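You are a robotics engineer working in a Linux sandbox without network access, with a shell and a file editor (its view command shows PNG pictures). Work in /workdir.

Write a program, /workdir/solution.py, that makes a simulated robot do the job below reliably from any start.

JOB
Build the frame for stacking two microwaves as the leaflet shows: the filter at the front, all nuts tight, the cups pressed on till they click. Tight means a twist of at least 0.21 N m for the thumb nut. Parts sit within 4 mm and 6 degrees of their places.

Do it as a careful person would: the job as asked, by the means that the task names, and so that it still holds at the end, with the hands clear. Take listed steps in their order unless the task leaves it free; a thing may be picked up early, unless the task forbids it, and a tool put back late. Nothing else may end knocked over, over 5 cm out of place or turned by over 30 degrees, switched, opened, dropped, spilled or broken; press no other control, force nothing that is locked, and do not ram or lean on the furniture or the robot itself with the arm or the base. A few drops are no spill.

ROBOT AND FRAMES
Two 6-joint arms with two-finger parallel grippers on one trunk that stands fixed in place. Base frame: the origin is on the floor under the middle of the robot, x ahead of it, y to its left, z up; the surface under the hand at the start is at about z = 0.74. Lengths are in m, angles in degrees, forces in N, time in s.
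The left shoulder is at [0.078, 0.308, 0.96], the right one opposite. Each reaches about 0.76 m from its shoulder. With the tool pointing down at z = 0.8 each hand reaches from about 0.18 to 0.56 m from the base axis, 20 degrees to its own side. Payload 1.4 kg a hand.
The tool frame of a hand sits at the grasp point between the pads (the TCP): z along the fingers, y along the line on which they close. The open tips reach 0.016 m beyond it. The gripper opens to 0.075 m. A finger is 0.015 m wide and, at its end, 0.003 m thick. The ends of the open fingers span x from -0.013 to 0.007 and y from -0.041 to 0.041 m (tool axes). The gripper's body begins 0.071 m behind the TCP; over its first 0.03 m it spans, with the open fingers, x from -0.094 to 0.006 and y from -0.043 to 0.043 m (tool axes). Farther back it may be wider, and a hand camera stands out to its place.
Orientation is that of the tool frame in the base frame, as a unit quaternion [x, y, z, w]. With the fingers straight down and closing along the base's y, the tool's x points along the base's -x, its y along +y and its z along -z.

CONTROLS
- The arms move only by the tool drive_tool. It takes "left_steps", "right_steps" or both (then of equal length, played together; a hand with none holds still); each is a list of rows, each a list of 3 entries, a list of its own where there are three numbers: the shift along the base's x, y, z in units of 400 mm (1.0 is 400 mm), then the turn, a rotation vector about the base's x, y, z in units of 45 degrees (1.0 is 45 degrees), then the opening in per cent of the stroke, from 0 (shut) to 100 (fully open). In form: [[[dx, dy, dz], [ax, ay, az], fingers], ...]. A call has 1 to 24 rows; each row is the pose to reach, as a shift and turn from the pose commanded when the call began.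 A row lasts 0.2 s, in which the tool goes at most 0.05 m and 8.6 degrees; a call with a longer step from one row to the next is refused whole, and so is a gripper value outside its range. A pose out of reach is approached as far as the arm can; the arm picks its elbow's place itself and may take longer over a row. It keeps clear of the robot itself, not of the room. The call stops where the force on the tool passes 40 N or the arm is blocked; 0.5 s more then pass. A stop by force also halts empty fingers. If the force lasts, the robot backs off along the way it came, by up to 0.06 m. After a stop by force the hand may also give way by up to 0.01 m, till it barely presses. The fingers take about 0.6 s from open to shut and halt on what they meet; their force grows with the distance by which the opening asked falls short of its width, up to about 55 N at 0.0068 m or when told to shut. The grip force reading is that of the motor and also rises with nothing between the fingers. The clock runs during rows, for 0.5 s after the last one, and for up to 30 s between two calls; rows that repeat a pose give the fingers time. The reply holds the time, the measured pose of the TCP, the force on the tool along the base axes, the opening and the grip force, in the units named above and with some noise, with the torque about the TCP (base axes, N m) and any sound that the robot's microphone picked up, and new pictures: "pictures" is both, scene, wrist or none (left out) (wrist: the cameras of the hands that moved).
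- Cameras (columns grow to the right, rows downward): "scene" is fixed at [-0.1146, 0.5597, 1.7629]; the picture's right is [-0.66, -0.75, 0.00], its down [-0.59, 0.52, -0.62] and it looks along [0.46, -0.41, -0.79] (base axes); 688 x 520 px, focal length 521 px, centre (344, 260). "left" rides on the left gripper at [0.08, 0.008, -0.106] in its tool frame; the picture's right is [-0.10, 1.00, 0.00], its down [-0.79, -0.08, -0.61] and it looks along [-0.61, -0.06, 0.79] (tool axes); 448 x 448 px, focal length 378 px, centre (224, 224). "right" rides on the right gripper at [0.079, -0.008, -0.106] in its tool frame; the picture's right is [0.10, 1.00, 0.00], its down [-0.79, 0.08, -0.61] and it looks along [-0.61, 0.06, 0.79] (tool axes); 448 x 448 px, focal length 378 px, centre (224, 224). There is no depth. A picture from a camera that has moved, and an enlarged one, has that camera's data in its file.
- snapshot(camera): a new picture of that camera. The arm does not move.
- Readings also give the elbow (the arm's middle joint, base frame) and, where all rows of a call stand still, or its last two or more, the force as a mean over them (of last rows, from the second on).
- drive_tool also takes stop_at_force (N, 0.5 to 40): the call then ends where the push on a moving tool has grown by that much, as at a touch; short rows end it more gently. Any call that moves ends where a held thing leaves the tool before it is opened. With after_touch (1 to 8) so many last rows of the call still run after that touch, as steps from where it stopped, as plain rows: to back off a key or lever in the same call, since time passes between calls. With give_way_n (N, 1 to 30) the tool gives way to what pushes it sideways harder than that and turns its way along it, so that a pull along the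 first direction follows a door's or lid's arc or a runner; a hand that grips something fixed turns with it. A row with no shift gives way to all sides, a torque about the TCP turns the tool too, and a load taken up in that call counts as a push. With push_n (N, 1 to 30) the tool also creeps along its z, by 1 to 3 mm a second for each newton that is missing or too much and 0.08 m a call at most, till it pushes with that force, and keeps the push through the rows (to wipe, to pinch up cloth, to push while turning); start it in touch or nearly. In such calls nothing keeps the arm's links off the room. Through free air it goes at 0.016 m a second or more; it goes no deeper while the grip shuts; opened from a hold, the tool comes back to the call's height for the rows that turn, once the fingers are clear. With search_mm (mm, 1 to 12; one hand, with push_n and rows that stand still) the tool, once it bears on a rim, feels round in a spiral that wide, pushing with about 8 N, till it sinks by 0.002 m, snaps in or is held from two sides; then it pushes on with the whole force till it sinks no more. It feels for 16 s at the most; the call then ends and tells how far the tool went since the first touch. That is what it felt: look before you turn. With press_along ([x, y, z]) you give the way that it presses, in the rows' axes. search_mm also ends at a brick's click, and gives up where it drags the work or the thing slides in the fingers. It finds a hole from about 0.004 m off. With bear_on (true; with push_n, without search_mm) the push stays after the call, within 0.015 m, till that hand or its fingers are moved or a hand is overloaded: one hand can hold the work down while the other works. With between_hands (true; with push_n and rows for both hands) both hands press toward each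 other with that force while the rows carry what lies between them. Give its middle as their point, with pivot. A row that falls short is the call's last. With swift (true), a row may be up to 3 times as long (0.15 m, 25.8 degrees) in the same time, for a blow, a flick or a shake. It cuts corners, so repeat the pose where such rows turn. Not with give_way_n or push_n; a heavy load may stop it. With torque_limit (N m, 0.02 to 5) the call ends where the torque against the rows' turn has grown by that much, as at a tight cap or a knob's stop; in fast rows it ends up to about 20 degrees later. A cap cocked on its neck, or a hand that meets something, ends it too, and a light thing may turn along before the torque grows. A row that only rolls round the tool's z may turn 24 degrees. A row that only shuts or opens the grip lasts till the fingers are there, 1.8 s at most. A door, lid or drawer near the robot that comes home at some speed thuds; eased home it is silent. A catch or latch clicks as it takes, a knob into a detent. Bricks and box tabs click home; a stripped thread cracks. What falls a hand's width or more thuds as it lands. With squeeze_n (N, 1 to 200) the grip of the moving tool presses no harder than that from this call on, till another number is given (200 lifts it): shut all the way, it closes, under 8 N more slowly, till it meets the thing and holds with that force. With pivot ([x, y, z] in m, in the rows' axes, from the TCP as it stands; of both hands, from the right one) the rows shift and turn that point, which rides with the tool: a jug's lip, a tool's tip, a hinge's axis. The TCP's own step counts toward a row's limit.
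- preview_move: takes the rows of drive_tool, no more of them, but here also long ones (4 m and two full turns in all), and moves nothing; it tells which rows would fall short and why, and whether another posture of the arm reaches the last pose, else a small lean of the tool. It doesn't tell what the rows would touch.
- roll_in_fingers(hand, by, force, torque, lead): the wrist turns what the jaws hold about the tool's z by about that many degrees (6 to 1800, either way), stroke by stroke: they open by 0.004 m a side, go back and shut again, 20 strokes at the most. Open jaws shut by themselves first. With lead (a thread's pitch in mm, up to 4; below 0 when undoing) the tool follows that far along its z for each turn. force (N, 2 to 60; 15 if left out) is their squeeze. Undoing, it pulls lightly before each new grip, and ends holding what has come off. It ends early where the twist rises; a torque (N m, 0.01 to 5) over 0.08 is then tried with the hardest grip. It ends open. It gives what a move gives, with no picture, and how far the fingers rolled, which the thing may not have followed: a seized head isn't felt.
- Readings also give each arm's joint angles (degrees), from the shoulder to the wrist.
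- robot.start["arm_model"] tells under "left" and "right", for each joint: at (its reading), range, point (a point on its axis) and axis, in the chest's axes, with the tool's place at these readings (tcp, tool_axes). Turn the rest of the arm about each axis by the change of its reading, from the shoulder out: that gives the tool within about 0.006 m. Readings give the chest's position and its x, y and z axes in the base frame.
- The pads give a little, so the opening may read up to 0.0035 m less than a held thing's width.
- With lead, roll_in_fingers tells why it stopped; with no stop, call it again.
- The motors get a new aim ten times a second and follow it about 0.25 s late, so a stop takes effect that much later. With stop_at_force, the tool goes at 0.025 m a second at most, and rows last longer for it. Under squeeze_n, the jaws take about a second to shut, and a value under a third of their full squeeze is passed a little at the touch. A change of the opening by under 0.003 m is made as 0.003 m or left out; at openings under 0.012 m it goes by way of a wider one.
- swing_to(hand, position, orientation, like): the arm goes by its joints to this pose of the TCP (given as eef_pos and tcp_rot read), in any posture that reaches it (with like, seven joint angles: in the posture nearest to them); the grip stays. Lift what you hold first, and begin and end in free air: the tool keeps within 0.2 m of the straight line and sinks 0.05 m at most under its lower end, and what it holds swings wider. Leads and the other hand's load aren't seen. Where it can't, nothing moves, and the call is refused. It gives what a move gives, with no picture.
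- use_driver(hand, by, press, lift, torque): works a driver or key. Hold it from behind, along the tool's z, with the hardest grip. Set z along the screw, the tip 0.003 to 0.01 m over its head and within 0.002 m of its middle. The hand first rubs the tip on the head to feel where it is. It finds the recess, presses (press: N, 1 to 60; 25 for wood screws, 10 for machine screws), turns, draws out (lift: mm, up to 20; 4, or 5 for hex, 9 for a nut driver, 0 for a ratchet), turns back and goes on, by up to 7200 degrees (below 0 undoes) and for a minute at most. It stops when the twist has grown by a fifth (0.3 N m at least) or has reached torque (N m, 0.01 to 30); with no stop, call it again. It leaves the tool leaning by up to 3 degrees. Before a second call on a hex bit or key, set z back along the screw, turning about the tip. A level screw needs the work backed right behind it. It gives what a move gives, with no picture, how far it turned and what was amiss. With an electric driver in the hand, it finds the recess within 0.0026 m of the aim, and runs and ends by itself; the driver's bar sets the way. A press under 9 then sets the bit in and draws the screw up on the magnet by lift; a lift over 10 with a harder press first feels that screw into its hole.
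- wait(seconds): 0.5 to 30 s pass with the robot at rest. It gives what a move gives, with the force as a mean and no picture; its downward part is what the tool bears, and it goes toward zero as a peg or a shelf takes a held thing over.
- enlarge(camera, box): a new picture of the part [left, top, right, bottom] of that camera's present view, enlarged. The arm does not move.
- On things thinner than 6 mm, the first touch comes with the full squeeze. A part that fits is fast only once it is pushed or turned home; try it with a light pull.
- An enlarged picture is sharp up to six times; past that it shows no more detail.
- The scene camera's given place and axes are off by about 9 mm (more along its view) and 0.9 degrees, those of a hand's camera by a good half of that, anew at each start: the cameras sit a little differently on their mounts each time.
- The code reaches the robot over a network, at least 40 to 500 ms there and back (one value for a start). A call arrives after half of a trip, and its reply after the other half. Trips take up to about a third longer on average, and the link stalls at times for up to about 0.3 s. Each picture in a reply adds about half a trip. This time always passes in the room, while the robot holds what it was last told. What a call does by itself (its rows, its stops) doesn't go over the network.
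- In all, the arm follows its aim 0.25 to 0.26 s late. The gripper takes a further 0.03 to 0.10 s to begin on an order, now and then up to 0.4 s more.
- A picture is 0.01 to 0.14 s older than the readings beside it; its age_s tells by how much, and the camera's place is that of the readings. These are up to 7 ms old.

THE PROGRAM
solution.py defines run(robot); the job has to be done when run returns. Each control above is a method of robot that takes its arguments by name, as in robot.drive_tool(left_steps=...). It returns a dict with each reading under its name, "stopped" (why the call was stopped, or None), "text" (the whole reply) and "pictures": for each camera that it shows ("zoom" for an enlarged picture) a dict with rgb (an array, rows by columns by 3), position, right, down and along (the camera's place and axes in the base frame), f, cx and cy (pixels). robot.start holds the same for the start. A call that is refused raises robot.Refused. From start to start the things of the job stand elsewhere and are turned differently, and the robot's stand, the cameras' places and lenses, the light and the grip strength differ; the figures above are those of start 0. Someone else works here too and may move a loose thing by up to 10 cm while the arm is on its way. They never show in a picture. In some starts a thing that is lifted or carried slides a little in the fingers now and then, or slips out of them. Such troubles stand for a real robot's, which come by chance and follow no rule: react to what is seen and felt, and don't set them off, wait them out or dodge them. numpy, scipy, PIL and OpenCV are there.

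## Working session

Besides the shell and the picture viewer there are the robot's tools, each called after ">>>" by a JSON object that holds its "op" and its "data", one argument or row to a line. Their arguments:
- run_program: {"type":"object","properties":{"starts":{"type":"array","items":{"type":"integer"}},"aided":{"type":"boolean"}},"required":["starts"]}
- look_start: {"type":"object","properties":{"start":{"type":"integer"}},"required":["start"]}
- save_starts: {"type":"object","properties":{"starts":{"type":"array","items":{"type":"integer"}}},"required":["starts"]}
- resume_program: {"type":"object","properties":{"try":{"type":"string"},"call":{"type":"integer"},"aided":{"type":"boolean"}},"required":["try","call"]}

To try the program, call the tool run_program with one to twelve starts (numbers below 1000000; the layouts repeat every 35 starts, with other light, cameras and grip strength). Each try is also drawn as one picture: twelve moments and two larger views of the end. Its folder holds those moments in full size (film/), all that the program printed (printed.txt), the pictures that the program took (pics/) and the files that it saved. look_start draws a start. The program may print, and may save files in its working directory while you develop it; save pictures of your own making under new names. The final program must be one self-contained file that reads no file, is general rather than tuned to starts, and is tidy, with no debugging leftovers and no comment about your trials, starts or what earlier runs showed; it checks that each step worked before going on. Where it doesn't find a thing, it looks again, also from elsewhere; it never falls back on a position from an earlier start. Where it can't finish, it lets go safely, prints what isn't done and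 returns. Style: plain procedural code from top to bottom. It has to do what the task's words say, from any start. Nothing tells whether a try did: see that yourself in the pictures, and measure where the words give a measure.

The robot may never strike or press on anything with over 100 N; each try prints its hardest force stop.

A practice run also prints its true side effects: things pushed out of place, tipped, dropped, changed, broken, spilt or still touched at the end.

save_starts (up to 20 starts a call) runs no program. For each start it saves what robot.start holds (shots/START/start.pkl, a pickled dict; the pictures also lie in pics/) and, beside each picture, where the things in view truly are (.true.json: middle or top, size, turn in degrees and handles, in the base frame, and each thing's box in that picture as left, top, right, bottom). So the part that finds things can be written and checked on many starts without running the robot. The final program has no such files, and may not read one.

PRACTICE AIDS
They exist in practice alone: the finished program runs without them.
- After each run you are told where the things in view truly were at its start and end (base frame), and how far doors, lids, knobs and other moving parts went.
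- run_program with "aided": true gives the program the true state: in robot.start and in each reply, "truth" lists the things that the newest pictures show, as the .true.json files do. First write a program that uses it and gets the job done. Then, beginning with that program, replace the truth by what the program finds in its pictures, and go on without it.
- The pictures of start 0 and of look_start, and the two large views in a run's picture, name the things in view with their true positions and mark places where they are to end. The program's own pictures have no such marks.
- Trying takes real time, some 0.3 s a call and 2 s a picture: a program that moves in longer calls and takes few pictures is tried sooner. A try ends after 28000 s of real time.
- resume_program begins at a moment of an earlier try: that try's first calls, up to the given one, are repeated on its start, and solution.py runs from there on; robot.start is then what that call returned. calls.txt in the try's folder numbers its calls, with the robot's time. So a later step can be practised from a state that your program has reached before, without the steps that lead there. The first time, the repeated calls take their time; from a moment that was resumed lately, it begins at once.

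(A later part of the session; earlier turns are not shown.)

```bash
cd /workdir && cat src/40_vision.py src/45_discover.py
```

```text
# ---------------------------------------------------------------- fitting edges to pictures

def opponent(rgb):
    red, green, blue = np.moveaxis(rgb.astype(np.float32), 2, 0)
    return np.dstack([(red + green + blue) / 3, (red - blue) * 0.6, (red + blue - 2 * green) * 0.35])


def make_view(picture, camera):
    """Edges are found in the picture's tones, but placed in linear light, where blur does not shift them."""
    rgb = picture['rgb']
    return dict(camera=camera, rgb=rgb, f=picture['f'], centre=np.array([picture['cx'], picture['cy']]),
                size=np.array(rgb.shape[1::-1]), tones=opponent(rgb), light=opponent(((rgb + 14.0) / 269) ** 2.4))


def project(view, points):
    """Pixels of points given in the camera's frame."""
    return points[..., :2] / np.maximum(points[..., 2:], MM) * view['f'] + view['centre']


def in_picture(view, points, border=4):
    pixels = project(view, points)
    return (points[..., 2] > 0.02) & np.all((pixels > border) & (pixels < view['size'] - border), axis=-1)


def hidden(eye, points, solids, slack=0.0):
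    """Which points have a solid between them and the eye, more than the slack before them."""
    planes, starts = bundle(solids)
    near = planes[:, :3] @ eye + planes[:, 3]
    far = points @ planes[:, :3].T + planes[:, 3]
    cut = near / (near - far + 1e-12)
    enter = np.maximum.reduceat(np.where(near > 0, np.where(far > 0, 2, cut), -1), starts, axis=1)
    leave = np.minimum.reduceat(np.where((near <= 0) & (far > 0), cut, 1), starts, axis=1)
    before = 1 - slack / np.linalg.norm(points - eye, axis=1, keepdims=True)
    return np.any((enter > 0) & (enter < np.minimum(leave, before)), axis=1)


def in_sight(view, points, name=None):
    """Which points of the room nothing known hides from the camera, the named body apart."""
    eye = where(view['camera'])[:3, 3]
    columns = BODY[view['camera']]['columns']
    grow = MM + math.sqrt(FILTER['cov'][columns, columns][0, 0])
    robot = ROBOT_SOLIDS + arm_solids('left', grow) + arm_solids('right', grow)
    seen = ~hidden(eye, points, robot)
    others = [planes for other in things() if other != name for planes in body_solids(other)]
    return seen & ~hidden(eye, points, others, 4 * MM) if others else seen


def squashing(name):
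    """How the fingers deform a body: a held cup goes oval."""
    body = BODY[name]
    if body['kind'] != 'cup' or body['parent'] not in SIDE:
        return np.eye(4)
    narrow = min(1.0, ARM[body['parent']]['opening'] / 0.039)
    axes = turn(2, math.atan2(-body['pose'][1, 0], body['pose'][1, 1]) / DEG)
    return axes @ np.diag([1 + 0.2 * (1 - narrow), narrow, 1, 1]) @ axes.T


def stand_out(kind, eye, points, tangents, groups):
    """Which edge points can be made out: not a vent's slots at a grazing angle, and of the black filter only its outline."""
    if kind == 'filter':
        faces_seen = np.sum((eye * np.sign(points) > np.abs(points)) & (np.abs(tangents) < 0.5), axis=1)
        return (faces_seen == 1) & (np.abs(tangents[:, 1]) < 0.5)
    return kind not in PANELS or (groups < 12) | (abs(eye[1]) > 0.27 * np.linalg.norm(eye - points, axis=1))


def own_samples(view, name, pose, spacing=4):
    """Visible points on a body's edges, with tangents and edge numbers; pose is in the camera's frame."""
    form, squash = SHAPE[BODY[name]['kind']], squashing(name)
    pose = pose @ squash
    eye = np.linalg.inv(pose)[:3, 3]
    points, tangents, groups = [form['points']], [form['tangents']], [form['groups']]
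    for number, (x, y, low, high, radius) in enumerate(form['rounds']):
        distance = math.hypot(eye[0] - x, eye[1] - y)
        heights = np.arange(low + 0.5 * MM, high, 0.7 * MM)
        for side in (0, 1) if distance > radius * 1.2 else ():
            angle = math.atan2(eye[1] - y, eye[0] - x) + (2 * side - 1) * math.acos(radius / distance)
            points.append(block([x + radius * math.cos(angle)], [y + radius * math.sin(angle)], heights))
            tangents.append(np.tile((0, 0, 1.0), (len(heights), 1)))
            groups.append(np.full(len(heights), 500 + 2 * number + side))
    points, tangents, groups = np.vstack(points), np.vstack(tangents), np.concatenate(groups)
    keep = np.flatnonzero(in_picture(view, moved(pose, points)) & stand_out(BODY[name]['kind'], eye, points, tangents, groups))
    if len(keep) > 1:
        steps = np.linalg.norm(np.diff(project(view, moved(pose, points[keep])), axis=0), axis=1)
        walked = np.cumsum(np.where(np.diff(keep) == 1, np.minimum(steps, spacing), 0))
        keep = keep[1:][np.diff(walked // spacing, prepend=0) > 0]
    keep = keep[~hidden(eye, points[keep], [placed(planes, np.eye(4), -0.3 * MM) for planes in form['solids']])]
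    keep = keep[in_sight(view, moved(where(view['camera']) @ pose, points[keep]), name)]
    return moved(squash, points[keep]), moved(squash, tangents[keep]), groups[keep]


def edge_samples(view, names, pose):
    """The samples of some bodies that move as one, in the frame of the first."""
    samples = []
    for number, name in enumerate(names):
        own = inverse(where(names[0])) @ where(name)
        points, tangents, groups = own_samples(view, name, pose @ own)
        samples.append((moved(own, points), tangents @ own[:3, :3].T, groups + 1000 * number))
    return [np.concatenate(column) for column in zip(*samples)]


def edge_geometry(view, pose, points, tangents):
    """Pixels, their edge normals, and how the pixels move along those with the body's twist and scale."""
    seen = moved(pose, points)
    pixels = project(view, seen)
    along = project(view, moved(pose, points + tangents * 1e-4)) - pixels
    normals = np.c_[along[:, 1], -along[:, 0]] / (np.linalg.norm(along, axis=1, keepdims=True) + 1e-12)
    rate = np.c_[normals, -np.sum(normals * seen[:, :2], axis=1) / seen[:, 2]] * view['f'] / seen[:, 2:]
    rate = rate @ pose[:3, :3]
    return pixels, normals, np.c_[rate, np.cross(points, rate), np.sum(rate * points, axis=1)]


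def nearest_edges(view, pixels, normals, reach):
    """How far along each normal the picture's edge lies, and how strong it is."""
    offsets = np.arange(-reach - 3, reach + 4)
    along = np.c_[-normals[:, 1], normals[:, 0]]
    grid = (pixels[:, None, None] - 0.5 + normals[:, None, None] * offsets[:, None]
            + along[:, None, None] * np.array([-1.5, -0.5, 0.5, 1.5])[:, None, None])
    grid = grid.reshape(len(pixels), -1, 2).astype(np.float32)
    strips = cv2.remap(view['light'], grid, None, cv2.INTER_LINEAR, borderMode=cv2.BORDER_REPLICATE)
    strips = strips.reshape(len(pixels), 4, len(offsets), 3).mean(axis=1)
    slopes = np.linalg.norm(gaussian_filter1d(strips, 0.8, axis=1, order=1), axis=2)
    before, middle, after = slopes[:, 2:-4], slopes[:, 3:-3], slopes[:, 4:-2]
    peaks = middle * (middle >= before) * (middle >= after) * 112 / strips[:, 3:-3, 0] ** 0.583
    best = np.argmax(peaks / (peaks + 4) * np.exp(-0.5 * (offsets[3:-3] / (0.7 * reach)) ** 2), axis=1)
    a, b, c = (values[np.arange(len(best)), best] for values in (before, middle, after))
    fine = np.clip(0.5 * (a - c) / np.minimum(a - 2 * b + c, -1e-6), -0.6, 0.6)
    return best - reach + fine, peaks[np.arange(len(best)), best]


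def edge_map(view):
    """For twelve directions of the normal and each pixel, the nearest edge pixel of that direction."""
    if 'edges' not in view:
        smooth = cv2.GaussianBlur(view['tones'], (0, 0), 1.0)
        dx, dy = cv2.Sobel(smooth, cv2.CV_32F, 1, 0), cv2.Sobel(smooth, cv2.CV_32F, 0, 1)
        edges = cv2.Canny(dx.astype(np.int16), dy.astype(np.int16), 12, 22, L2gradient=True) > 0
        angle = np.arctan2(2 * (dx * dy).sum(axis=2), (dx * dx - dy * dy).sum(axis=2)) / 2 / math.pi * 12
        maps = []
        for direction in range(12):
            own = edges & (np.abs((angle - direction + 6) % 12 - 6) < 1.1)
            labels = cv2.distanceTransformWithLabels(np.uint8(~own), cv2.DIST_L2, 3, labelType=cv2.DIST_LABEL_PIXEL)[1]
            maps.append(np.float32(np.vstack([(-999, -999), np.argwhere(own)[:, ::-1] + 0.5]))[labels])
        view.update(edges=np.array(maps), contours=np.uint8(edges))
    return view['edges']


def search_edges(view, names, pose, cov):
    """A few good poses within a covariance of this one: many random starts are drawn to the nearest edges."""
    points, tangents, groups = edge_samples(view, names, pose)
    if len(points) < 12:
        return []
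    pick = np.argsort(RANDOM.random(len(points)) * np.sqrt(np.bincount(groups)[groups]))[:120]
    points = points[pick]
    _, normals, rates = edge_geometry(view, pose, points, tangents[pick])
    rates = rates[:, :6]
    width = math.sqrt(np.trace(rates.T @ rates @ cov) / len(points))
    if width < 0.7:
        return []
    direction = np.round(np.arctan2(normals[:, 1], normals[:, 0]) / math.pi * 12).astype(int) % 12
    outer = (rates[:, :, None] * rates[:, None, :]).reshape(-1, 36)
    prior = np.linalg.inv(cov)
    count = int(np.clip(60 * width, 80, 1200))
    twists = RANDOM.normal(size=(count, 6)) @ np.linalg.cholesky(cov).T * 1.2
    scales = 2 * max(width / 2, 1) ** RANDOM.random((count, 1))
    for step in range(13):
        turned = pose[:3, :3] @ Rotation.from_rotvec(twists[:, 3:]).as_matrix()
        seen = points @ turned.transpose(0, 2, 1) + moved(pose, twists[:, :3])[:, None]
        pixels = project(view, seen)
        column, row = np.moveaxis(np.clip(pixels, 0, view['size'] - 1).astype(int), 2, 0)
        gaps = edge_map(view)[direction, row, column] - pixels
        squares = np.sum(gaps ** 2, axis=2)
        scores = np.mean(1 / (1 + squares / (2.5 if step > 7 else 6)), axis=1)
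        order = np.argsort(0.003 * np.sum((twists @ prior) * twists, axis=1) - scores)
        if step == 12:
            break
        weights = 0.3 / scales ** 2 / (1 + squares / scales ** 2) ** 2
        normal = (weights @ outer).reshape(-1, 6, 6) + 2 * prior
        gradient = (weights * np.sum(gaps * normals, axis=2)) @ rates - twists @ prior * (step > 3)
        twists = twists + np.linalg.solve(normal, gradient[:, :, None])[:, :, 0]
        scales = np.maximum(scales * 0.7, 1.5)
        if step in (3, 5, 7):
            twists, scales = twists[order[:len(order) // 3 + 8]], scales[order[:len(order) // 3 + 8]]
    best = []
    for six in twists[order]:
        if all(np.abs(rates @ (six - other)).max() > 2.5 for other in best):
            best.append(six)
    return [pose @ twist(six) for six in best[:3]]


def fit_edges(view, names, pose, expected, cov):
    """Refines a pose in the camera's frame; gives it with the picture's information and its support."""
    prior = np.linalg.inv(cov)
    size = SHAPE[BODY[names[0]]['kind']]['size']
    points, tangents, groups = edge_samples(view, names, pose)
    if len(points) < 12:
        return None
    member = groups[:, None] == np.unique(groups)
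    unsure = np.where(np.unique(groups) >= 500, 0.4 * MM, 0.1 * MM)
    for reach, tolerance in ((4, 1.5), (3, 1.0), (2, 0.7)):
        pixels, normals, rates = edge_geometry(view, pose, points, tangents)
        gaps, strength = nearest_edges(view, pixels, normals, reach)
        bias = 0.2 ** 2 + (unsure * view['f'] / np.linalg.norm(moved(pose, points), axis=1).mean()) ** 2
        offset = untwist(inverse(expected) @ pose)
        step = np.zeros(6)
        for _ in range(3):
            left = gaps - rates[:, :6] @ step
            weights = (strength > 1.2) / (0.25 ** 2 + (1.5 / (strength + 1e-3)) ** 2) / (1 + (left / tolerance) ** 2) ** 2
            table = np.c_[rates, gaps]
            shared = (member * weights[:, None]).T @ table
            normal = (table.T * weights) @ table - (shared.T / (1 / bias + weights @ member)) @ shared
            normal -= np.outer(normal[:, 6], normal[6]) / (normal[6, 6] + (size / (0.3 * MM)) ** 2)
            information, pull = normal[:6, :6], normal[:6, 7] + normal[:6, :6] @ offset
            step = np.linalg.solve(information + prior, pull) - offset
        pose = pose @ twist(step)
    left = gaps - rates[:, :6] @ step
    good = (strength > 1.5) & (np.abs(left) < 0.8 + member @ np.sqrt(bias))
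    blur = np.linalg.inv(np.eye(6) + information @ spread(0.08, 0.08, 0.08, *[0.15 * MM / size / DEG] * 3))
    offset = offset + step
    shares = (member @ member.sum(axis=0)) ** (-0.5 * (BODY[names[0]]['kind'] == 'filter'))
    return dict(pose=pose, information=blur @ information, pull=blur @ (pull - information @ offset),
                support=np.average(good, weights=shares), count=len(good),
                surprise=math.sqrt(offset @ prior @ offset),
                dbg=(pixels + normals * gaps[:, None], good, points, groups, left, strength, normals))  #dbg


def match(view, name, guesses=(), around=None, riders=()):
    """Fits a body, with its riders, where it is expected or else around each of some guesses at its pose in the room."""
    camera = where(view['camera'])
    expected = inverse(camera) @ where(name)
    cov = doubt(name, view['camera']) + spread(0.05, 0.05, 0.05, 0.02, 0.02, 0.02)
    starts = []
    for pose in [inverse(camera) @ guess for guess in guesses] or [expected]:
        starts += [pose] + search_edges(view, [name, *riders], pose, around if guesses else cov)
    fits = [fit_edges(view, [name, *riders], pose, expected, cov) for pose in starts]
    return max(filter(None, fits), key=lambda fit: fit['support'] - 0.002 * fit['surprise'] ** 2, default=None)


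def sight(view, name, guesses=(), around=None, support=0.5):
    """Measures a body in a picture: True if it is found, False if not, None if it is out of view."""
    fit = match(view, name, guesses, around)
    found = fit and bool(fit['support'] >= support and fit['surprise'] < 6)
    dbg_sight(view, name, fit, found)  #dbg
    if found:
        fuse(name, view['camera'], fit['pose'], fit['information'], fit['pull'])
    return found


def colour_mask(view, colour):
    """Where the picture shows a colour, with the holes in coloured things filled."""
    if colour not in view:
        red, green, blue = np.moveaxis(cv2.GaussianBlur(view['rgb'].astype(np.float32), (0, 0), 0.8) + 4, 2, 0)
        masks = dict(red=(red > 2.1 * green) & (red > 2.1 * blue) & (green < 1.35 * blue) & (red > 50),
                     blue=(blue > 1.45 * red) & (blue > 1.2 * green) & (blue > 24),
                     orange=(red > 0.97 * green) & (green > 1.44 * blue) & (red > 50),
                     black=np.maximum(red, np.maximum(green, blue)) < max(62, 0.48 * np.median(red[:len(red) // 3])))
        mask = cv2.morphologyEx(np.uint8(masks[colour]), cv2.MORPH_CLOSE, np.ones((5, 5), np.uint8))
        if colour != 'black':
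            cv2.drawContours(mask, cv2.findContours(mask, cv2.RETR_EXTERNAL, cv2.CHAIN_APPROX_SIMPLE)[0], -1, 1, -1)
        view[colour] = np.float32(mask)
    return view[colour]


def on_level(view, pixels, height):
    """The points of a level plane that some pixels show."""
    camera = where(view['camera'])
    pixels = np.atleast_2d(pixels)
    rays = np.c_[(pixels - view['centre']) / view['f'], np.ones(len(pixels))] @ camera[:3, :3].T
    return camera[:3, 3] + rays * (height - camera[2, 3]) / np.minimum(rays[:, 2:], -1e-3)


# ---------------------------------------------------------------- finding the small parts by their colour

COLOUR = {'pillar': 'blue', 'nut': 'orange', 'cup': 'black', 'stop': 'red'}
# The ways in which each kind can rest on a level top, the usual one first.
PANEL_RESTS = [shift(z=0.032), shift(z=0.0015) @ turn(0, 90)]
RESTS = {
    'pillar': [shift(z=0.025), shift(z=0.02) @ turn(0, 90)],
    'nut': [shift(z=0.00725), shift(z=0.0145) @ turn(0, 90), shift(z=0.00725) @ turn(0, 180)],
    'cup': [shift(z=0.009), shift(z=0.02) @ turn(0, 90)],
    'stop': [shift(z=0.0245), shift(z=0.007) @ turn(1, 90), shift(z=0.018) @ turn(0, 90), shift(z=0.0245) @ turn(0, 180)],
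    'rail': [shift(z=0.025), shift(z=0.005)], 'short vent': PANEL_RESTS, 'long vent': PANEL_RESTS, 'filter': PANEL_RESTS,
}
COMPASS = ring(0, 0, 0, 1, 16)[:-1, :2]


def new_name(kind):
    return next('%s %d' % (kind, number) for number in range(1, 99) if '%s %d' % (kind, number) not in BODY)


def carried(poses, points):
    """The points as each of several poses places them."""
    return points @ poses[:, :3, :3].transpose(0, 2, 1) + poses[:, None, :3, 3]


def outlines(view, kind, poses):
    """For poses in the camera's frame: the pixel of the part's middle, and the steps from it to its outline."""
    pixels = project(view, carried(poses, SHAPE[kind]['corners']))
    rims = np.take_along_axis(pixels, np.argmax(pixels @ COMPASS.T, axis=1)[:, :, None], axis=1)
    middles = project(view, poses[:, None, :3, 3])
    return middles, np.concatenate([rims, (rims + np.roll(rims, 1, axis=1)) / 2], axis=1) - middles


def sample(image, pixels):
    return cv2.remap(image, np.float32(pixels - 0.5), None, cv2.INTER_LINEAR, borderMode=cv2.BORDER_REPLICATE)


def colour_share(view, name, pose, rings=(0.45, 0.8)):
    """How much of a part at this pose in the room shows its colour, and how much of it is in sight."""
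    kind, camera = BODY[name]['kind'], where(view['camera'])
    local = inverse(camera) @ pose
    middles, steps = outlines(view, kind, local[None])
    pixels = np.concatenate([middles + steps * share for share in rings], axis=1)
    points = np.c_[(pixels[0] - view['centre']) / view['f'], np.ones(pixels.shape[1])] * local[2, 3]
    seen = in_picture(view, points) & in_sight(view, moved(camera, points), name)
    return sample(colour_mask(view, COLOUR[kind]), pixels)[0][seen].sum() / max(seen.sum(), 1), seen.mean()


def rest_guesses(view, kind, pixels):
    """For each way of resting, the pose on the table whose outline best fits the colour round some pixels."""
    mask = cv2.GaussianBlur(colour_mask(view, COLOUR[kind]), (0, 0), 1.5)
    back, level, guesses = inverse(where(view['camera'])), TABLE + 0.004, []
    for rest in RESTS[kind]:
        places = on_level(view, pixels[RANDOM.integers(len(pixels), size=300)], level + rest[2, 3])
        tries = np.c_[places[:, :2], RANDOM.normal((level, 0, 0, 0), (0, 0.02, 0.02, 9), (300, 4))]
        for scatter in (1, 0.6, 0.35, 0.2):
            poses = np.tile(np.eye(4), (len(tries), 1, 1))
            poses[:, :3, :3] = Rotation.from_euler('ZYX', tries[:, :2:-1]).as_matrix()
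            poses[:, :3, 3] = tries[:, :3]
            middles, steps = outlines(view, kind, back @ poses @ rest)
            scores = sum(weight * sample(mask, middles + steps * share).mean(axis=1)
                         for share, weight in ((0.5, 0.3), (0.88, 0.7), (1.14, -0.6)))
            scores -= np.sum((tries[:, 3:5] / 0.9) ** 2, axis=1) + ((tries[:, 2] - level) / 0.05) ** 2
            order = np.argsort(-scores)
            tries = np.repeat(tries[order[:10]], 15, axis=0)
            tries[np.arange(150) % 15 > 0] += RANDOM.normal(0, (0.004, 0.004, 0.003, 0.1, 0.1, 0.3), (140, 6)) * scatter
        guesses.append((scores[order[0]] + 0.08 * (not guesses), poses[order[0]] @ rest))
    return sorted(guesses, key=lambda guess: -guess[0])


def enter_part(view, kind, pixels):
    """Fits a new part of this kind round some pixels, and enters it if it is borne out."""
    name, guesses, fits = new_name(kind), rest_guesses(view, kind, pixels), []
    for score, pose in guesses:
        if score > max(0.8 if kind == 'cup' else 0.55, guesses[0][0] - 0.2):
            put_body(name, kind, None, pose, spread(5, 5, 5, 8, 8, 8))
            fit = match(view, name, [pose], spread(1.5, 1.5, 1.5, 5, 5, 5))
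            if fit:
                fits.append((fit['support'] + score, pose, fit))
    if fits:
        _, pose, fit = max(fits, key=lambda entry: entry[0])
        put_body(name, kind, None, pose, spread(5, 5, 5, 8, 8, 8))
        pose = where(view['camera']) @ fit['pose']
        share, seen = colour_share(view, name, pose)
        beside = colour_share(view, name, pose, (1.2, 1.35))[0]
        found = fit['support'] > 0.6 and share > 0.8 and seen > 0.7 and beside < (0.25 if kind == 'cup' else 0.45)
        dbg_sight(view, name, dict(fit, note='new %s share %.2f seen %.2f beside %.2f' % (['%.2f' % g[0] for g in guesses], share, seen, beside)), found)  #dbg
        if found:
            fuse(name, view['camera'], fit['pose'], fit['information'], fit['pull'])
            return
    if name in BODY:
        forget(name)


def loose(kind):
    return [name for name, body in BODY.items() if body['kind'] == kind and body['parent'] is None]


def review(view, kinds=COLOUR):
    """Brings the loose small parts up to date: measures them, forgets those that are gone, enters new ones."""
    eye = where(view['camera'])[:3, 3]
    for kind in kinds:
        for name in loose(kind):
            if colour_share(view, name, where(name))[1] > 0.6:
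                sight(view, name, support=0.45)
                if colour_share(view, name, where(name))[0] < 0.7:
                    forget(name)
        pixels = np.argwhere(colour_mask(view, COLOUR[kind])[2::4, 2::4])[:, ::-1] * 4 + 2.5
        points = on_level(view, pixels, TABLE + 0.012)
        keep = (np.abs(points - (0.47, 0, TABLE)) < (0.37, 0.85, 1)).all(axis=1) & (np.linalg.norm(points - eye, axis=1) < 0.6)
        if kind == 'stop':
            keep &= (np.abs(moved(inverse(where('plate')), points)[:, :2] - (-0.09, 0)) > (0.036, 0.086)).any(axis=1)
        for _ in range(6):
            keep[keep] = in_sight(view, points[keep])
            if keep.sum() < 8 or not FILTER['free']:
                break
            gaps = np.linalg.norm(points[keep][::keep.sum() // 200 + 1, None] - points, axis=2)
            near = gaps[np.argmax((keep & (gaps < 0.015)).sum(axis=1) - 0.3 * (keep & (gaps < 0.05)).sum(axis=1))]
            if (keep & (near < 0.02)).sum() >= 6:
                enter_part(view, kind, pixels[keep & (near < 0.02)])
            keep &= near > 0.025


# ---------------------------------------------------------------- finding the rails and panels by their edges

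def evidence_in(view):
    """What a view tells for and against edges, by direction and pixel, with its straight lines and dark places."""
    grid = np.dstack(np.meshgrid(*map(np.arange, view['size']))) + np.float32(0.5)
    near = 1 / (1 + np.sum((edge_map(view) - grid) ** 2, axis=3, dtype=np.float32) / 6)
    coarse = grid[4::8, 4::8]
    clear = in_sight(view, on_level(view, coarse.reshape(-1, 2), TABLE + 0.04)).reshape(coarse.shape[:2])
    clear = cv2.erode(cv2.resize(np.float32(clear), view['size']), np.ones((7, 7)), borderValue=0)
    lines = cv2.HoughLinesP(view['contours'] * np.uint8(clear), 1, DEG / 2, 35, minLineLength=45, maxLineGap=4)
    return dict(edges=np.float16([(layer - cv2.blur(layer, (31, 31)) - 0.12) * clear for layer in near]),
                dark=(colour_mask(view, 'black') - 0.5) * clear, pose=where(view['camera']),
                lines=[[on_level(view, ends.reshape(2, 2) + 0.5, level) for level in (0, 1e-3)]
                       for ends in (lines if lines is not None else ())],
                **{key: view[key] for key in ('f', 'centre', 'size')})


def long_scores(seen, kind, rest, poses):
    """How well one view's evidence bears out a long part at each of some places."""
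    form = SHAPE[kind]
    heights = moved(rest, form['points'])[:, 2]
    odds = np.random.default_rng(0).random(len(heights)) * np.bincount(form['groups'])[form['groups']] ** 0.4
    pick = np.argsort(odds + 99 * (heights < heights.min() + MM / 2))[:200]
    local = inverse(seen['pose']) @ poses @ rest
    pixels = project(seen, carried(local, form['points'][pick]))
    steps = project(seen, carried(local, form['points'][pick] + form['tangents'][pick] * MM)) - pixels
    direction = np.round(np.arctan2(-steps[..., 0], steps[..., 1]) / math.pi * 12).astype(int) % 12
    column, row = np.moveaxis(np.clip(pixels, 0, seen['size'] - 1).astype(int), 2, 0)
    scores = seen['edges'][direction, row, column].mean(axis=1, dtype=float)
    if kind == 'filter':
        inside = project(seen, carried(local, block(np.linspace(-0.21, 0.21, 30), (0,), (-0.005, 0.018))))
        column, row = np.moveaxis(np.clip(inside, 0, seen['size'] - 1).astype(int), 2, 0)
        scores += 0.4 * seen['dark'][row, column].mean(axis=1)
    return scores


def long_guess(evidence, kind, rest, near, reach):
    """The best place for a long part within a reach (along, across, degrees) of a place, with its score."""
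    corners = moved(rest, SHAPE[kind]['corners'][:8])
    offsets = block(np.arange(-0.6, 0.6, 0.008) * SHAPE[kind]['size'], np.unique(corners[:, 1]), (corners[:, 2].max(),))
    places = [np.zeros((0, 4, 4))]
    for seen in evidence:
        poses = [np.zeros((0, 4, 4))]
        for low, high in seen['lines']:
            a, b = low + (high - low) * (TABLE + offsets[0, 2]) / 1e-3
            for flip in (0, 180):
                line = shift(*(a + b) / 2) @ turn(2, math.atan2(b[1] - a[1], b[0] - a[0]) / DEG + flip)
                if angle_between(line, near) < reach[2]:
                    centres = moved(line, -offsets)
                    centres = centres[(np.abs(moved(inverse(near), centres)[:, :2]) < reach[:2]).all(axis=1)]
                    poses.append(np.tile(line, (len(centres), 1, 1)))
                    poses[-1][:, :3, 3] = centres
        poses = np.concatenate(poses)
        places.append(poses[np.argsort(-long_scores(seen, kind, rest, poses))[:150]])
    places = np.concatenate(places)
    for scatter in (1, 0.7, 0.4, 0.3) if len(places) else ():
        scores = sum(long_scores(seen, kind, rest, places) for seen in evidence)
        best = places[np.argsort(-scores)[:20]]
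        places = np.array([pose @ twist(RANDOM.normal(0, (0.003, 0.002, 0.001, 0, 0, 0.012)) * scatter * (i > 0))
                           for pose in best for i in range(15)])
    return (scores.max(), best[0] @ rest) if len(places) else (0.0, None)
```

```bash
cd /workdir && cat src/50_motion.py src/60_survey.py
```

```text
# ---------------------------------------------------------------- moving the arms

FRICTION = np.array([0.3, 0.6, 0.5, 0.35, 0.35, 0.3])  # by how much each joint trails its command
STIFFNESS = np.array([80, 80, 80, 10, 10, 10]) * DEG
LEVER = np.array([0.5, 0.5, 0.4, 0.28, 0.22, 0.15]) * DEG
OWN_BODY = bundle(ROBOT_SOLIDS)
PARK = np.array([-35.0, -15, 95, 75, 90, 0])
UP = np.array([0, 0, 1.0])
RETREAT = 0.015
LIFT = shift(z=RETREAT)
SOUNDS = []
MISSED = {}  # kind: where a part was when it fell, or where it was looked for in vain


class Setback(Exception):
    """A step did not work out."""


def lost(name, how):
    """Gives up a part that is not where it should be; the setback to raise."""
    kind = BODY[name]['kind']
    MISSED[kind] = where(name)
    if BODY[name]['parent'] in SIDE:
        ARM[BODY[name]['parent']]['held'] = None
    forget(name)
    return Setback('a %s %s' % (kind, how))


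def call(robot, control, **arguments):
    try:
        reply = getattr(robot, control)(**arguments)
    except robot.Refused as refusal:
        raise Setback('%s was refused: %s' % (control, refusal))
    if 'left_eef_pos' in reply:
        take_readings(reply)
    SOUNDS.extend(line for line in reply['text'].splitlines() if line.startswith('heard'))
    dbg_call(control, arguments, reply)  #dbg
    return reply


def send(robot, hand, poses, hold=0, pictures='none', **options):
    """Plays commanded tool poses, with the hand's present grip."""
    arm, poses = ARM[hand], list(poses) + [poses[-1]] * hold
    for first in range(0, len(poses), 24):
        before, some = arm['command'], poses[first:first + 24]
        options[hand + '_steps'] = [[((pose[:3, 3] - before[:3, 3]) / 0.4).tolist(),
                                     (untwist(pose @ inverse(before))[3:] / (45 * DEG)).tolist(), arm['grip']] for pose in some]
        reply = call(robot, 'drive_tool', pictures=pictures, **options)
        arm['command'] = some[-1]
        if reply['stopped'] or 'out of reach' in reply['text']:
            arm.update(command=arm['read'], synced=False)
            if 'other arm' in reply['text']:
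                ARM[OTHER[hand]]['berth'] = min(0.04, ARM[OTHER[hand]]['berth'] + 0.005)
            break
    if arm['held'] and (arm['opening'] < 1.2 * MM or 'left the tool' in (reply['stopped'] or '')):
        raise lost(arm['held'], 'slipped out of the fingers')
    return reply


def snapshot(robot, hand):
    """A picture by a hand's camera, with fresh readings, taken at rest."""
    return make_view(send(robot, hand, [ARM[hand]['command']], pictures='wrist')['pictures'][hand], hand + ' camera')


def synchronise(robot, hand):
    """Makes the commanded pose known again after a stop; the tool must be in free air."""
    arm = ARM[hand]
    if not arm['synced']:
        arm['synced'] = True
        call(robot, 'swing_to', hand=hand, position=arm['command'][:3, 3].tolist(),
             orientation=Rotation.from_matrix(arm['command'][:3, :3]).as_quat().tolist())


def solve(hand, tool):
    """True joint angles for a tool pose in the room, or None."""
    return arm_joints(hand, inverse(BODY[hand + ' base']['pose']) @ tool)


def as_read(hand, q):
    read = q
    for _ in range(4):
        read = q - joint_errors(hand, read)
    return read


def joint_room(hand, q):
    """Degrees left to the nearest joint limit."""
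    if q is None:
        return -99.0
    q = q - ARM[hand]['terms'][:6]
    return min((q - USABLE_LOW).min(), (HIGH - q).min())


def fixtures(hand, ignore=(), floor=0.04):
    """The solids that a hand must keep clear of; the floor stands for all that may lie on the table unseen."""
    solids = [placed(TABLE_SOLID, shift(z=floor)), placed(LEAFLET_SOLID, where('plate'))] + ROBOT_SOLIDS
    for name in things():
        if name not in ignore and BODY[name]['parent'] != hand:
            solids += body_solids(name)
    return solids


def obstacles(hand):
    """The fixtures and the other arm, with the room that it needs to lower what it holds."""
    other = ARM[OTHER[hand]]
    solids = arm_solids(OTHER[hand], other['berth'])
    if other['held']:
        drop = np.clip(where(other['held'])[2, 3] - TABLE - 0.03, 0, 0.08)
        solids += [placed(planes, shift(z=-drop)) for planes in solids]
    return bundle(fixtures(hand) + solids)


def tool_balls(opening, load=None):
    """Balls that fill the gripper, and the load (kind, pose in the tool frame) if there is one."""
    finger = FINGER_BALLS + (0, opening / 2, 0, 0)
    racks = [(x, s * (opening / 2 + 0.015), -0.066, 0.012) for x in (-0.085, -0.05, -0.012) for s in (1, -1)]
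    balls = [finger, finger * (1, -1, 1, 1), racks, TOOL_BALLS]
    if load:
        own = SHAPE[load[0]]['balls']
        balls.append(np.c_[moved(load[1], own[:, :3]), own[:, 3]])
    return np.vstack(balls)


def load_of(hand):
    held = ARM[hand]['held']
    return held and (BODY[held]['kind'], BODY[held]['pose'])


def gap(scene, centres, radii):
    planes, starts = scene
    depths = np.maximum.reduceat(planes[:, :3] @ centres.T + planes[:, 3:], starts, axis=0)
    return (depths.min(axis=0) - radii).min()


def clearance(hand, q, scene, balls):
    """The room round an arm, or what is left of the margin that its controller keeps from the robot's body."""
    frames = true_frames(hand, q)
    parts = [(frames[6], balls), (frames[2], LINK_BALLS[2]), (frames[3], LINK_BALLS[3])]
    room = gap(scene, np.vstack([moved(frame, own[:, :3]) for frame, own in parts]),
               np.concatenate([own[:, 3] for _, own in parts]))
    if frames[6, 0, 3] > 0.38 or room < 0:
        return room
    read = arm_frames(hand, q - joint_errors(hand, q))[6]
    return min(room, gap(OWN_BODY, moved(read, balls[:, :3]), balls[:, 3]) - ARM[hand]['margin'])


def travel(a, b):
    """Roughly how far some part of the arm goes between two postures, in metres."""
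    return np.linalg.norm((b - a) * LEVER)


def plan(hand, goal, margin=0.025):
    """Postures by way of which the arm gets to the goal with room to spare, or None."""
    scene, balls = obstacles(hand), tool_balls(max(ARM[hand]['opening'], ARM[hand]['grip'] * 0.75 * MM), load_of(hand))
    start = true_joints(hand)
    ends = [(q, clearance(hand, q, scene, balls) - MM) for q in (start, goal)]

    def free(a, b):
        for share in RANDOM.permutation(np.linspace(0, 1, int(travel(a, b) / 0.015) + 2)):
            q = a + (b - a) * share
            if clearance(hand, q, scene, balls) < min([margin] + [room + 0.1 * travel(q, end) for end, room in ends]):
                return False
        return True

    if free(start, goal):
        return [goal]
    for scatter in (6, 12, 20, 35):
        ways = []
        for _ in range(60):
            offset = (RANDOM.normal(size=6) * (0.5, 0.7, 0.7, 1, 0.5, 0.5) - (0, 0.7, 0.3, 0, 0, 0)) * scatter
            shares = RANDOM.uniform(0, 1, 1) if RANDOM.random() < 0.4 else RANDOM.uniform(0, 0.2, 2) * (1, -1) + (0, 1)
            ways.append([start] + [np.clip(start + (goal - start) * share + offset, USABLE_LOW + 5, HIGH - 5)
                                   for share in shares] + [goal])
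        for way in sorted(ways, key=lambda way: sum(map(travel, way[:-1], way[1:]))):
            if all(map(free, way[:-1], way[1:])):
                return way[1:]
    return None


def rows_to(hand, before, after, pace):
    """Commanded poses from one commanded posture to another, at a share of the top speed."""
    count = 1
    while True:
        poses = [arm_frames(hand, before + (after - before) * i / count)[6] for i in range(count + 1)]
        worst = max(max(np.linalg.norm(a[:3, 3] - b[:3, 3]) / 0.048, angle_between(a, b) / 8.3)
                    for a, b in zip(poses[:-1], poses[1:])) / pace
        if worst <= 1:
            return poses[1:]
        count = int(math.ceil(count * worst))


def sag(hand, q):
    """What has to be added to the joints' commands to bear the load."""
    return (weight_torques(hand, q) - weight_torques(hand, q, weight_of(hand))) / STIFFNESS


def bearing(hand, point, force):
    """What has to be added to the joints' commands for a point of the tool to bear on something with a force."""
    frames = true_frames(hand, true_joints(hand))
    return np.r_[force, np.cross(moved(frames[6], point), force)] @ joint_twists(hand, frames) / STIFFNESS


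def commands(hand, postures, pace, extras=None):
    """Commanded poses that lead the arm through true postures, ahead of it by what its joints trail and by some extras."""
    arm = ARM[hand]
    postures = [as_read(hand, q) for q in [solve(hand, where(hand))] + postures]
    before, poses = arm_joints(hand, arm['command']), []
    ahead, turned = before - postures[0] - sag(hand, postures[0]), postures[0]
    for q, extra in zip(postures[1:], extras or [0.0] * len(postures)):
        moving = np.abs(q - turned) * LEVER > 0.15 * MM
        ahead = np.where(moving, np.sign(q - turned) * FRICTION, ahead)
        turned = np.where(moving, q, turned)
        after = np.clip(q + ahead + sag(hand, q) + extra, LOW, HIGH)
        poses += rows_to(hand, before, after, pace)
        before = after
    return poses


def go(robot, hand, q):
    """Goes to a posture through free air; False if there is no way."""
    way, load = plan(hand, q), load_of(hand)
    if not way:
        return False
    synchronise(robot, hand)
    reply = send(robot, hand, commands(hand, way, 0.4 if load and load[0] not in COLOUR else 1.0), 1)
    if reply['stopped']:
        raise Setback('the %s arm was stopped on its way' % hand)
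    return 'other arm' not in reply['text']


def park(robot, hand):
    if travel(true_joints(hand), PARK) > 0.05:
        go(robot, hand, PARK)


def line(start, goal, step):
    """Poses along the straight way to a goal."""
    count = int(max(np.linalg.norm(goal[:3, 3] - start[:3, 3]), angle_between(start, goal) * 0.004) / step) + 1
    return [between(start, goal, (i + 1) / count) for i in range(count)]


def postures_for(hand, tools):
    postures = [solve(hand, tool) for tool in tools]
    if min(joint_room(hand, q) for q in postures) < -2:
        raise Setback('a pose is out of reach')
    return postures


def glide(robot, hand, goal, step=0.02, hold=1):
    """Takes the tool along a straight line; the other hand makes way if need be."""
    for _ in range(2):
        reply = send(robot, hand, commands(hand, postures_for(hand, line(where(hand), goal, step)), 1.0), hold)
        if 'other arm' not in reply['text'] or ARM[OTHER[hand]]['held']:
            return
        park(robot, OTHER[hand])


def miss(hand, goal, points):
    """How far some points of the tool are from where the goal has them."""
    return moved(where(hand), points) - moved(goal, points)


def backed(command, back, distance):
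    """A command moved by a distance along a retreat, which is given as a motion of the room."""
    return between(command, back @ command, distance / RETREAT)


def sink(robot, hand, depth, back=LIFT):
    """Lowers the command slowly, or moves it against another retreat."""
    steps = np.linspace(0, depth, min(5, int(abs(depth) / MM) + 1) + int(abs(depth) / 0.008) + 1)[1:]
    send(robot, hand, [backed(ARM[hand]['command'], back, -step) for step in steps], 1)


def come_in(robot, hand, command, back=LIFT):
    """Goes to a command by way of a short retreat, so that the joints' friction always acts alike."""
    way = [backed(command, back, away * MM) for away in (15, 15, 11, 7, 4, 2, 0)]
    send(robot, hand, line(ARM[hand]['command'], way[0], 0.01) + way[1:], 1)


def hover(robot, hand, goal, points, near, tries=4, back=LIFT, askew=1.5):
    """Brings some points of the tool to their goals, correcting the command by what the readings show."""
    centre = moved(goal, np.mean(points, axis=0))
    for attempt in range(tries):
        off = miss(hand, goal, points)
        dbg_hover(hand, goal, off)  #dbg
        if max(np.linalg.norm(off * (1, 1, 0.3), axis=1).max() / near, angle_between(where(hand), goal) / askew) < 1 + attempt / 5:
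            return
        error = untwist(shift(*-centre) @ where(hand) @ inverse(goal) @ shift(*centre))
        gain = 0.9 if np.abs(off).max() > 5 * MM else np.array([0.65, 0.65, 0.45, 0.5, 0.5, 0.5])
        come_in(robot, hand, about(centre, *np.split(-gain * error, 2)) @ ARM[hand]['command'], back)


def press(robot, hand, point, force, pace=0.3):
    """Sets the joints' commands off their readings so that a point of the tool bears on something with a force."""
    arm = ARM[hand]
    before = arm_joints(hand, arm['command'])
    after = np.clip(arm_joints(hand, arm['read']) + bearing(hand, point, force) + sag(hand, arm['q']), LOW, HIGH)
    return send(robot, hand, rows_to(hand, before, after, min(pace, travel(before, after) * 8 + 0.01)), 1)


def relax(robot, hand):
    """Takes the push out of an arm that touches something."""
    press(robot, hand, (0, 0, 0), np.zeros(3))


def want_opening(hand, opening):
    """Sets the opening that the next rows ask for."""
    ARM[hand]['grip'] = float(np.clip(opening / 0.075 * 100, 0, 100))


def set_grip(robot, hand, opening, hold=0, **options):
    want_opening(hand, opening)
    return send(robot, hand, [ARM[hand]['command']], hold, **options)


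def viewing_pose(hand, target, distance, attitude):
    """The tool pose with this attitude that shows the target above the fingers in the picture."""
    ray = np.array([0, -0.2, 1]) / math.hypot(0.2, 1)
    offset = moved(attitude @ BODY[hand + ' camera']['pose'], ray * distance)
    return shift(*(np.array(target) - offset)) @ attitude


def look(robot, hand, target, distance, yaw, tilt, side=0.0, name=None):
    """A picture of a point, from the reachable place most like the one asked for that shows it, and a panel from aside."""
    scene, balls = obstacles(hand), tool_balls(ARM[hand]['opening'], load_of(hand))
    screens = ROBOT_SOLIDS + arm_solids(OTHER[hand]) + [
        planes for other in things() if other not in (name, ARM[hand]['held']) for planes in body_solids(other)]
    changes = block(range(-120, 121, 15), range(-48, 49, 8), (0, -0.15, 0.15, 0.3, 0.6, 1.0))
    for more_yaw, more_tilt, farther in changes[np.argsort(np.sum((changes / (30, 12, 0.15)) ** 2, axis=1))]:
        tool = viewing_pose(hand, target, distance * (1 + farther), pointing(yaw + more_yaw, tilt + more_tilt, side))
        eye, q = (tool @ BODY[hand + ' camera']['pose'])[:3, 3], solve(hand, tool)
        if name and BODY[name]['kind'] in PANELS and abs((eye - target) @ where(name)[:3, 1]) < 0.42 * np.linalg.norm(eye - target):
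            continue
        if joint_room(hand, q) < 4 or clearance(hand, q, scene, balls) < 0.025:
            continue
        if not hidden(eye, np.array([target], float), screens, 0.025)[0] and go(robot, hand, q):
            return snapshot(robot, hand)
    return None


# ---------------------------------------------------------------- finding the plate and calibrating

# Point of the plate, distance, yaw, tilt and sideways tilt of the left hand's views of it.
PLATE_VIEWS = [((-0.09, 0.03), 0.36, -50, -10, 0), ((-0.1, 0.17), 0.27, -10, -20, 0), ((-0.1, 0.15), 0.3, -100, -15, 0),
               ((0.1, 0.18), 0.3, -50, 0, 0), ((0.12, 0.2), 0.28, 15, 15, 0), ((0.1, 0.2), 0.3, -10, 0, 25),
               ((-0.09, 0.17), 0.27, 45, -10, 0), ((0.0, 0.15), 0.33, -20, 0, -25), ((-0.1, -0.12), 0.33, -75, 20, 0)]


def label_in(view):
    """The plate's pose in the room as its red label gives it, or None."""
    mask = cv2.morphologyEx(np.uint8(colour_mask(view, 'red')), cv2.MORPH_CLOSE, np.ones((9, 9), np.uint8))
    for contour in cv2.findContours(mask, cv2.RETR_EXTERNAL, cv2.CHAIN_APPROX_NONE)[0]:
        points = on_level(view, contour[:, 0] + 0.5, TABLE + 3 * MM)
        (x, y), (narrow, wide), angle = cv2.minAreaRect(np.float32(points[:, :2]))
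        if narrow > wide:
            narrow, wide, angle = wide, narrow, angle + 90
        pose = shift(x, y, TABLE) @ turn(2, (angle + 90) % 180 - 90) @ shift(0.09)
        near = np.linalg.norm((pose - where('plate'))[:2, 3]) < 0.06 + 3 * math.sqrt(doubt('plate', None)[0, 0])
        if 0.03 < narrow < 0.055 and 0.115 < wide < 0.17 and near and cv2.contourArea(contour) > 3000:
            return pose
    return None


def calibrate(robot):
    """Finds the plate, and the errors of both arms and cameras from views of it."""
    prior = (FILTER['cov'].copy(), {name: body['pose'] for name, body in BODY.items()},
             {hand: arm['terms'].copy() for hand, arm in ARM.items()})
    sightings = []

    def note(hand, fit):
        sightings.append((hand, {key: ARM[hand][key] for key in POSTURE}, fit))
        adjust(prior, sightings)

    for hand, s in SIDE.items():
        park(robot, OTHER[hand])
        for x, y in ((0.34, 0), (0.3, 0.12), (0.3, -0.12), (0.42, 0.1), (0.42, -0.1)):
            target = moved(where('plate'), (-0.09, 0, 0)) if sightings else (x, y, TABLE)
            view = look(robot, hand, target, 0.36, -50 * s, -10)
            pose = view and label_in(view)
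            if pose is not None:
                label = adjoint(shift(-0.09))
                note(hand, dict(pose=inverse(where(view['camera'])) @ pose, pull=np.zeros(6),
                                information=np.linalg.inv(label @ spread(4, 4, 15, 30, 30, 2.5) @ label.T)))
                break
        if not sightings:
            raise Setback('the plate is not to be seen')
        seen = 0
        for number, ((x, y), distance, yaw, tilt, side) in enumerate(PLATE_VIEWS * 2):
            if number:
                view = look(robot, hand, moved(where('plate'), (x, s * y, 0.01)), distance, s * yaw, tilt, s * side)
            fit = view and match(view, 'plate')
            dbg_sight(view, 'plate', fit, fit and fit['support'] > 0.78)  #dbg
            if fit and fit['support'] > 0.78:
                note(hand, fit)
                seen += 1
            if seen >= 7 and number >= len(PLATE_VIEWS) - 1:
                break
        if seen < 4:
            raise Setback('the %s hand cannot make out the plate' % hand)


# ---------------------------------------------------------------- looking over the table

# Point beside the plate, yaw and tilt of the left hand's views of its side of the table.
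TABLE_VIEWS = [((-0.2, 0.38), 25, -20), ((-0.2, 0.62), 40, -20), ((0.02, 0.62), 30, -20), ((0.0, 0.4), 80, 0),
               ((0.22, 0.52), 15, -10), ((0.22, 0.28), 0, -10), ((0.22, 0.1), -15, 0), ((-0.22, 0.1), -100, -10)]
# Where to begin the search for a long part: its place beside the plate, and the reach of the search.
LONG_PARTS = {'rail': (shift(0, 0.32), (0.22, 0.08, 25)), 'short vent': (shift(0, 0.075), (0.08, 0.02, 6)),
              'long vent': (shift(0.23) @ turn(2, 90), (0.2, 0.08, 25)),
              'filter': (shift(-0.22) @ turn(2, 90), (0.2, 0.08, 25))}


def views_of_table(robot, hand, scatter=0.0):
    """Pictures of one side of the table, one after the other, from places that scatter by so much."""
    s = SIDE[hand]
    park(robot, OTHER[hand])
    for (x, y), yaw, tilt in TABLE_VIEWS:
        dx, dy, more_yaw = RANDOM.normal(0, (1, 1, 400)) * scatter
        view = look(robot, hand, moved(where('plate'), (x + dx, s * y + dy, 0)), 0.42, s * yaw + more_yaw, tilt)
        if view:
            review(view)
            yield view


def enter_long(evidence, kind, near, reach, rests):
    """Enters the long part of this kind that the evidence shows near a place; gives its name or None."""
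    near = shift(near[0, 3], near[1, 3], TABLE) @ turn(2, math.atan2(near[1, 0], near[0, 0]) / DEG)
    score, pose = max((long_guess(evidence, kind, rest, near, reach) for rest in rests), key=lambda guess: guess[0])
    dbg_log('long', kind, score, None if pose is None else pose[:3, 3])  #dbg
    if score < 0.08:
        return None
    name = new_name(kind)
    put_body(name, kind, None, pose, spread(6, 3, 3, 2, 0.7, 1))
    return name


def survey(robot):
    """Finds the parts that lie round the plate."""
    evidence = [evidence_in(view) for hand in ('right', 'left') for view in views_of_table(robot, hand)]
    for s in (1, -1):
        place, reach = LONG_PARTS['rail']
        rail = enter_long(evidence, 'rail', where('plate') @ shift(y=s * place[1, 3]), reach, RESTS['rail'][:1])
        if rail:
            place, reach = LONG_PARTS['short vent']
            enter_long(evidence, 'short vent', where(rail) @ shift(y=s * place[1, 3]), reach, PANEL_RESTS[:1])
    for kind in ('long vent', 'filter'):
        place, reach = LONG_PARTS[kind]
        enter_long(evidence, kind, where('plate') @ place, reach, PANEL_RESTS[:1])


def look_from_shoulder(robot, hand, point, distance, name=None, more_yaw=0.0):
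    """A picture of a point from the side on which the hand's shoulder lies."""
    x, y = point[0] - 0.06, point[1] - 0.3 * SIDE[hand]
    tilt = float(np.clip((math.hypot(x, y) - 0.5) * 100, -20, 20))
    return look(robot, hand, point, distance, math.atan2(y, x) / DEG + more_yaw, tilt, name=name)


def search_long(robot, kind, near, reach):
    """Looks for a long part round a place from several sides; gives its name or None."""
    evidence = []
    for hand in SIDE:
        if SIDE[hand] * near[1, 3] > -0.2:
            park(robot, OTHER[hand])
            for along, more_yaw in ((-0.3, -30), (0.3, 30), (0, 0)):
                point = moved(near, (along * SHAPE[kind]['size'], 0, 0))
                view = look_from_shoulder(robot, hand, (*point[:2], TABLE), 0.42, more_yaw=more_yaw)
                if view:
                    evidence.append(evidence_in(view))
    return enter_long(evidence, kind, near, reach, RESTS[kind])
```

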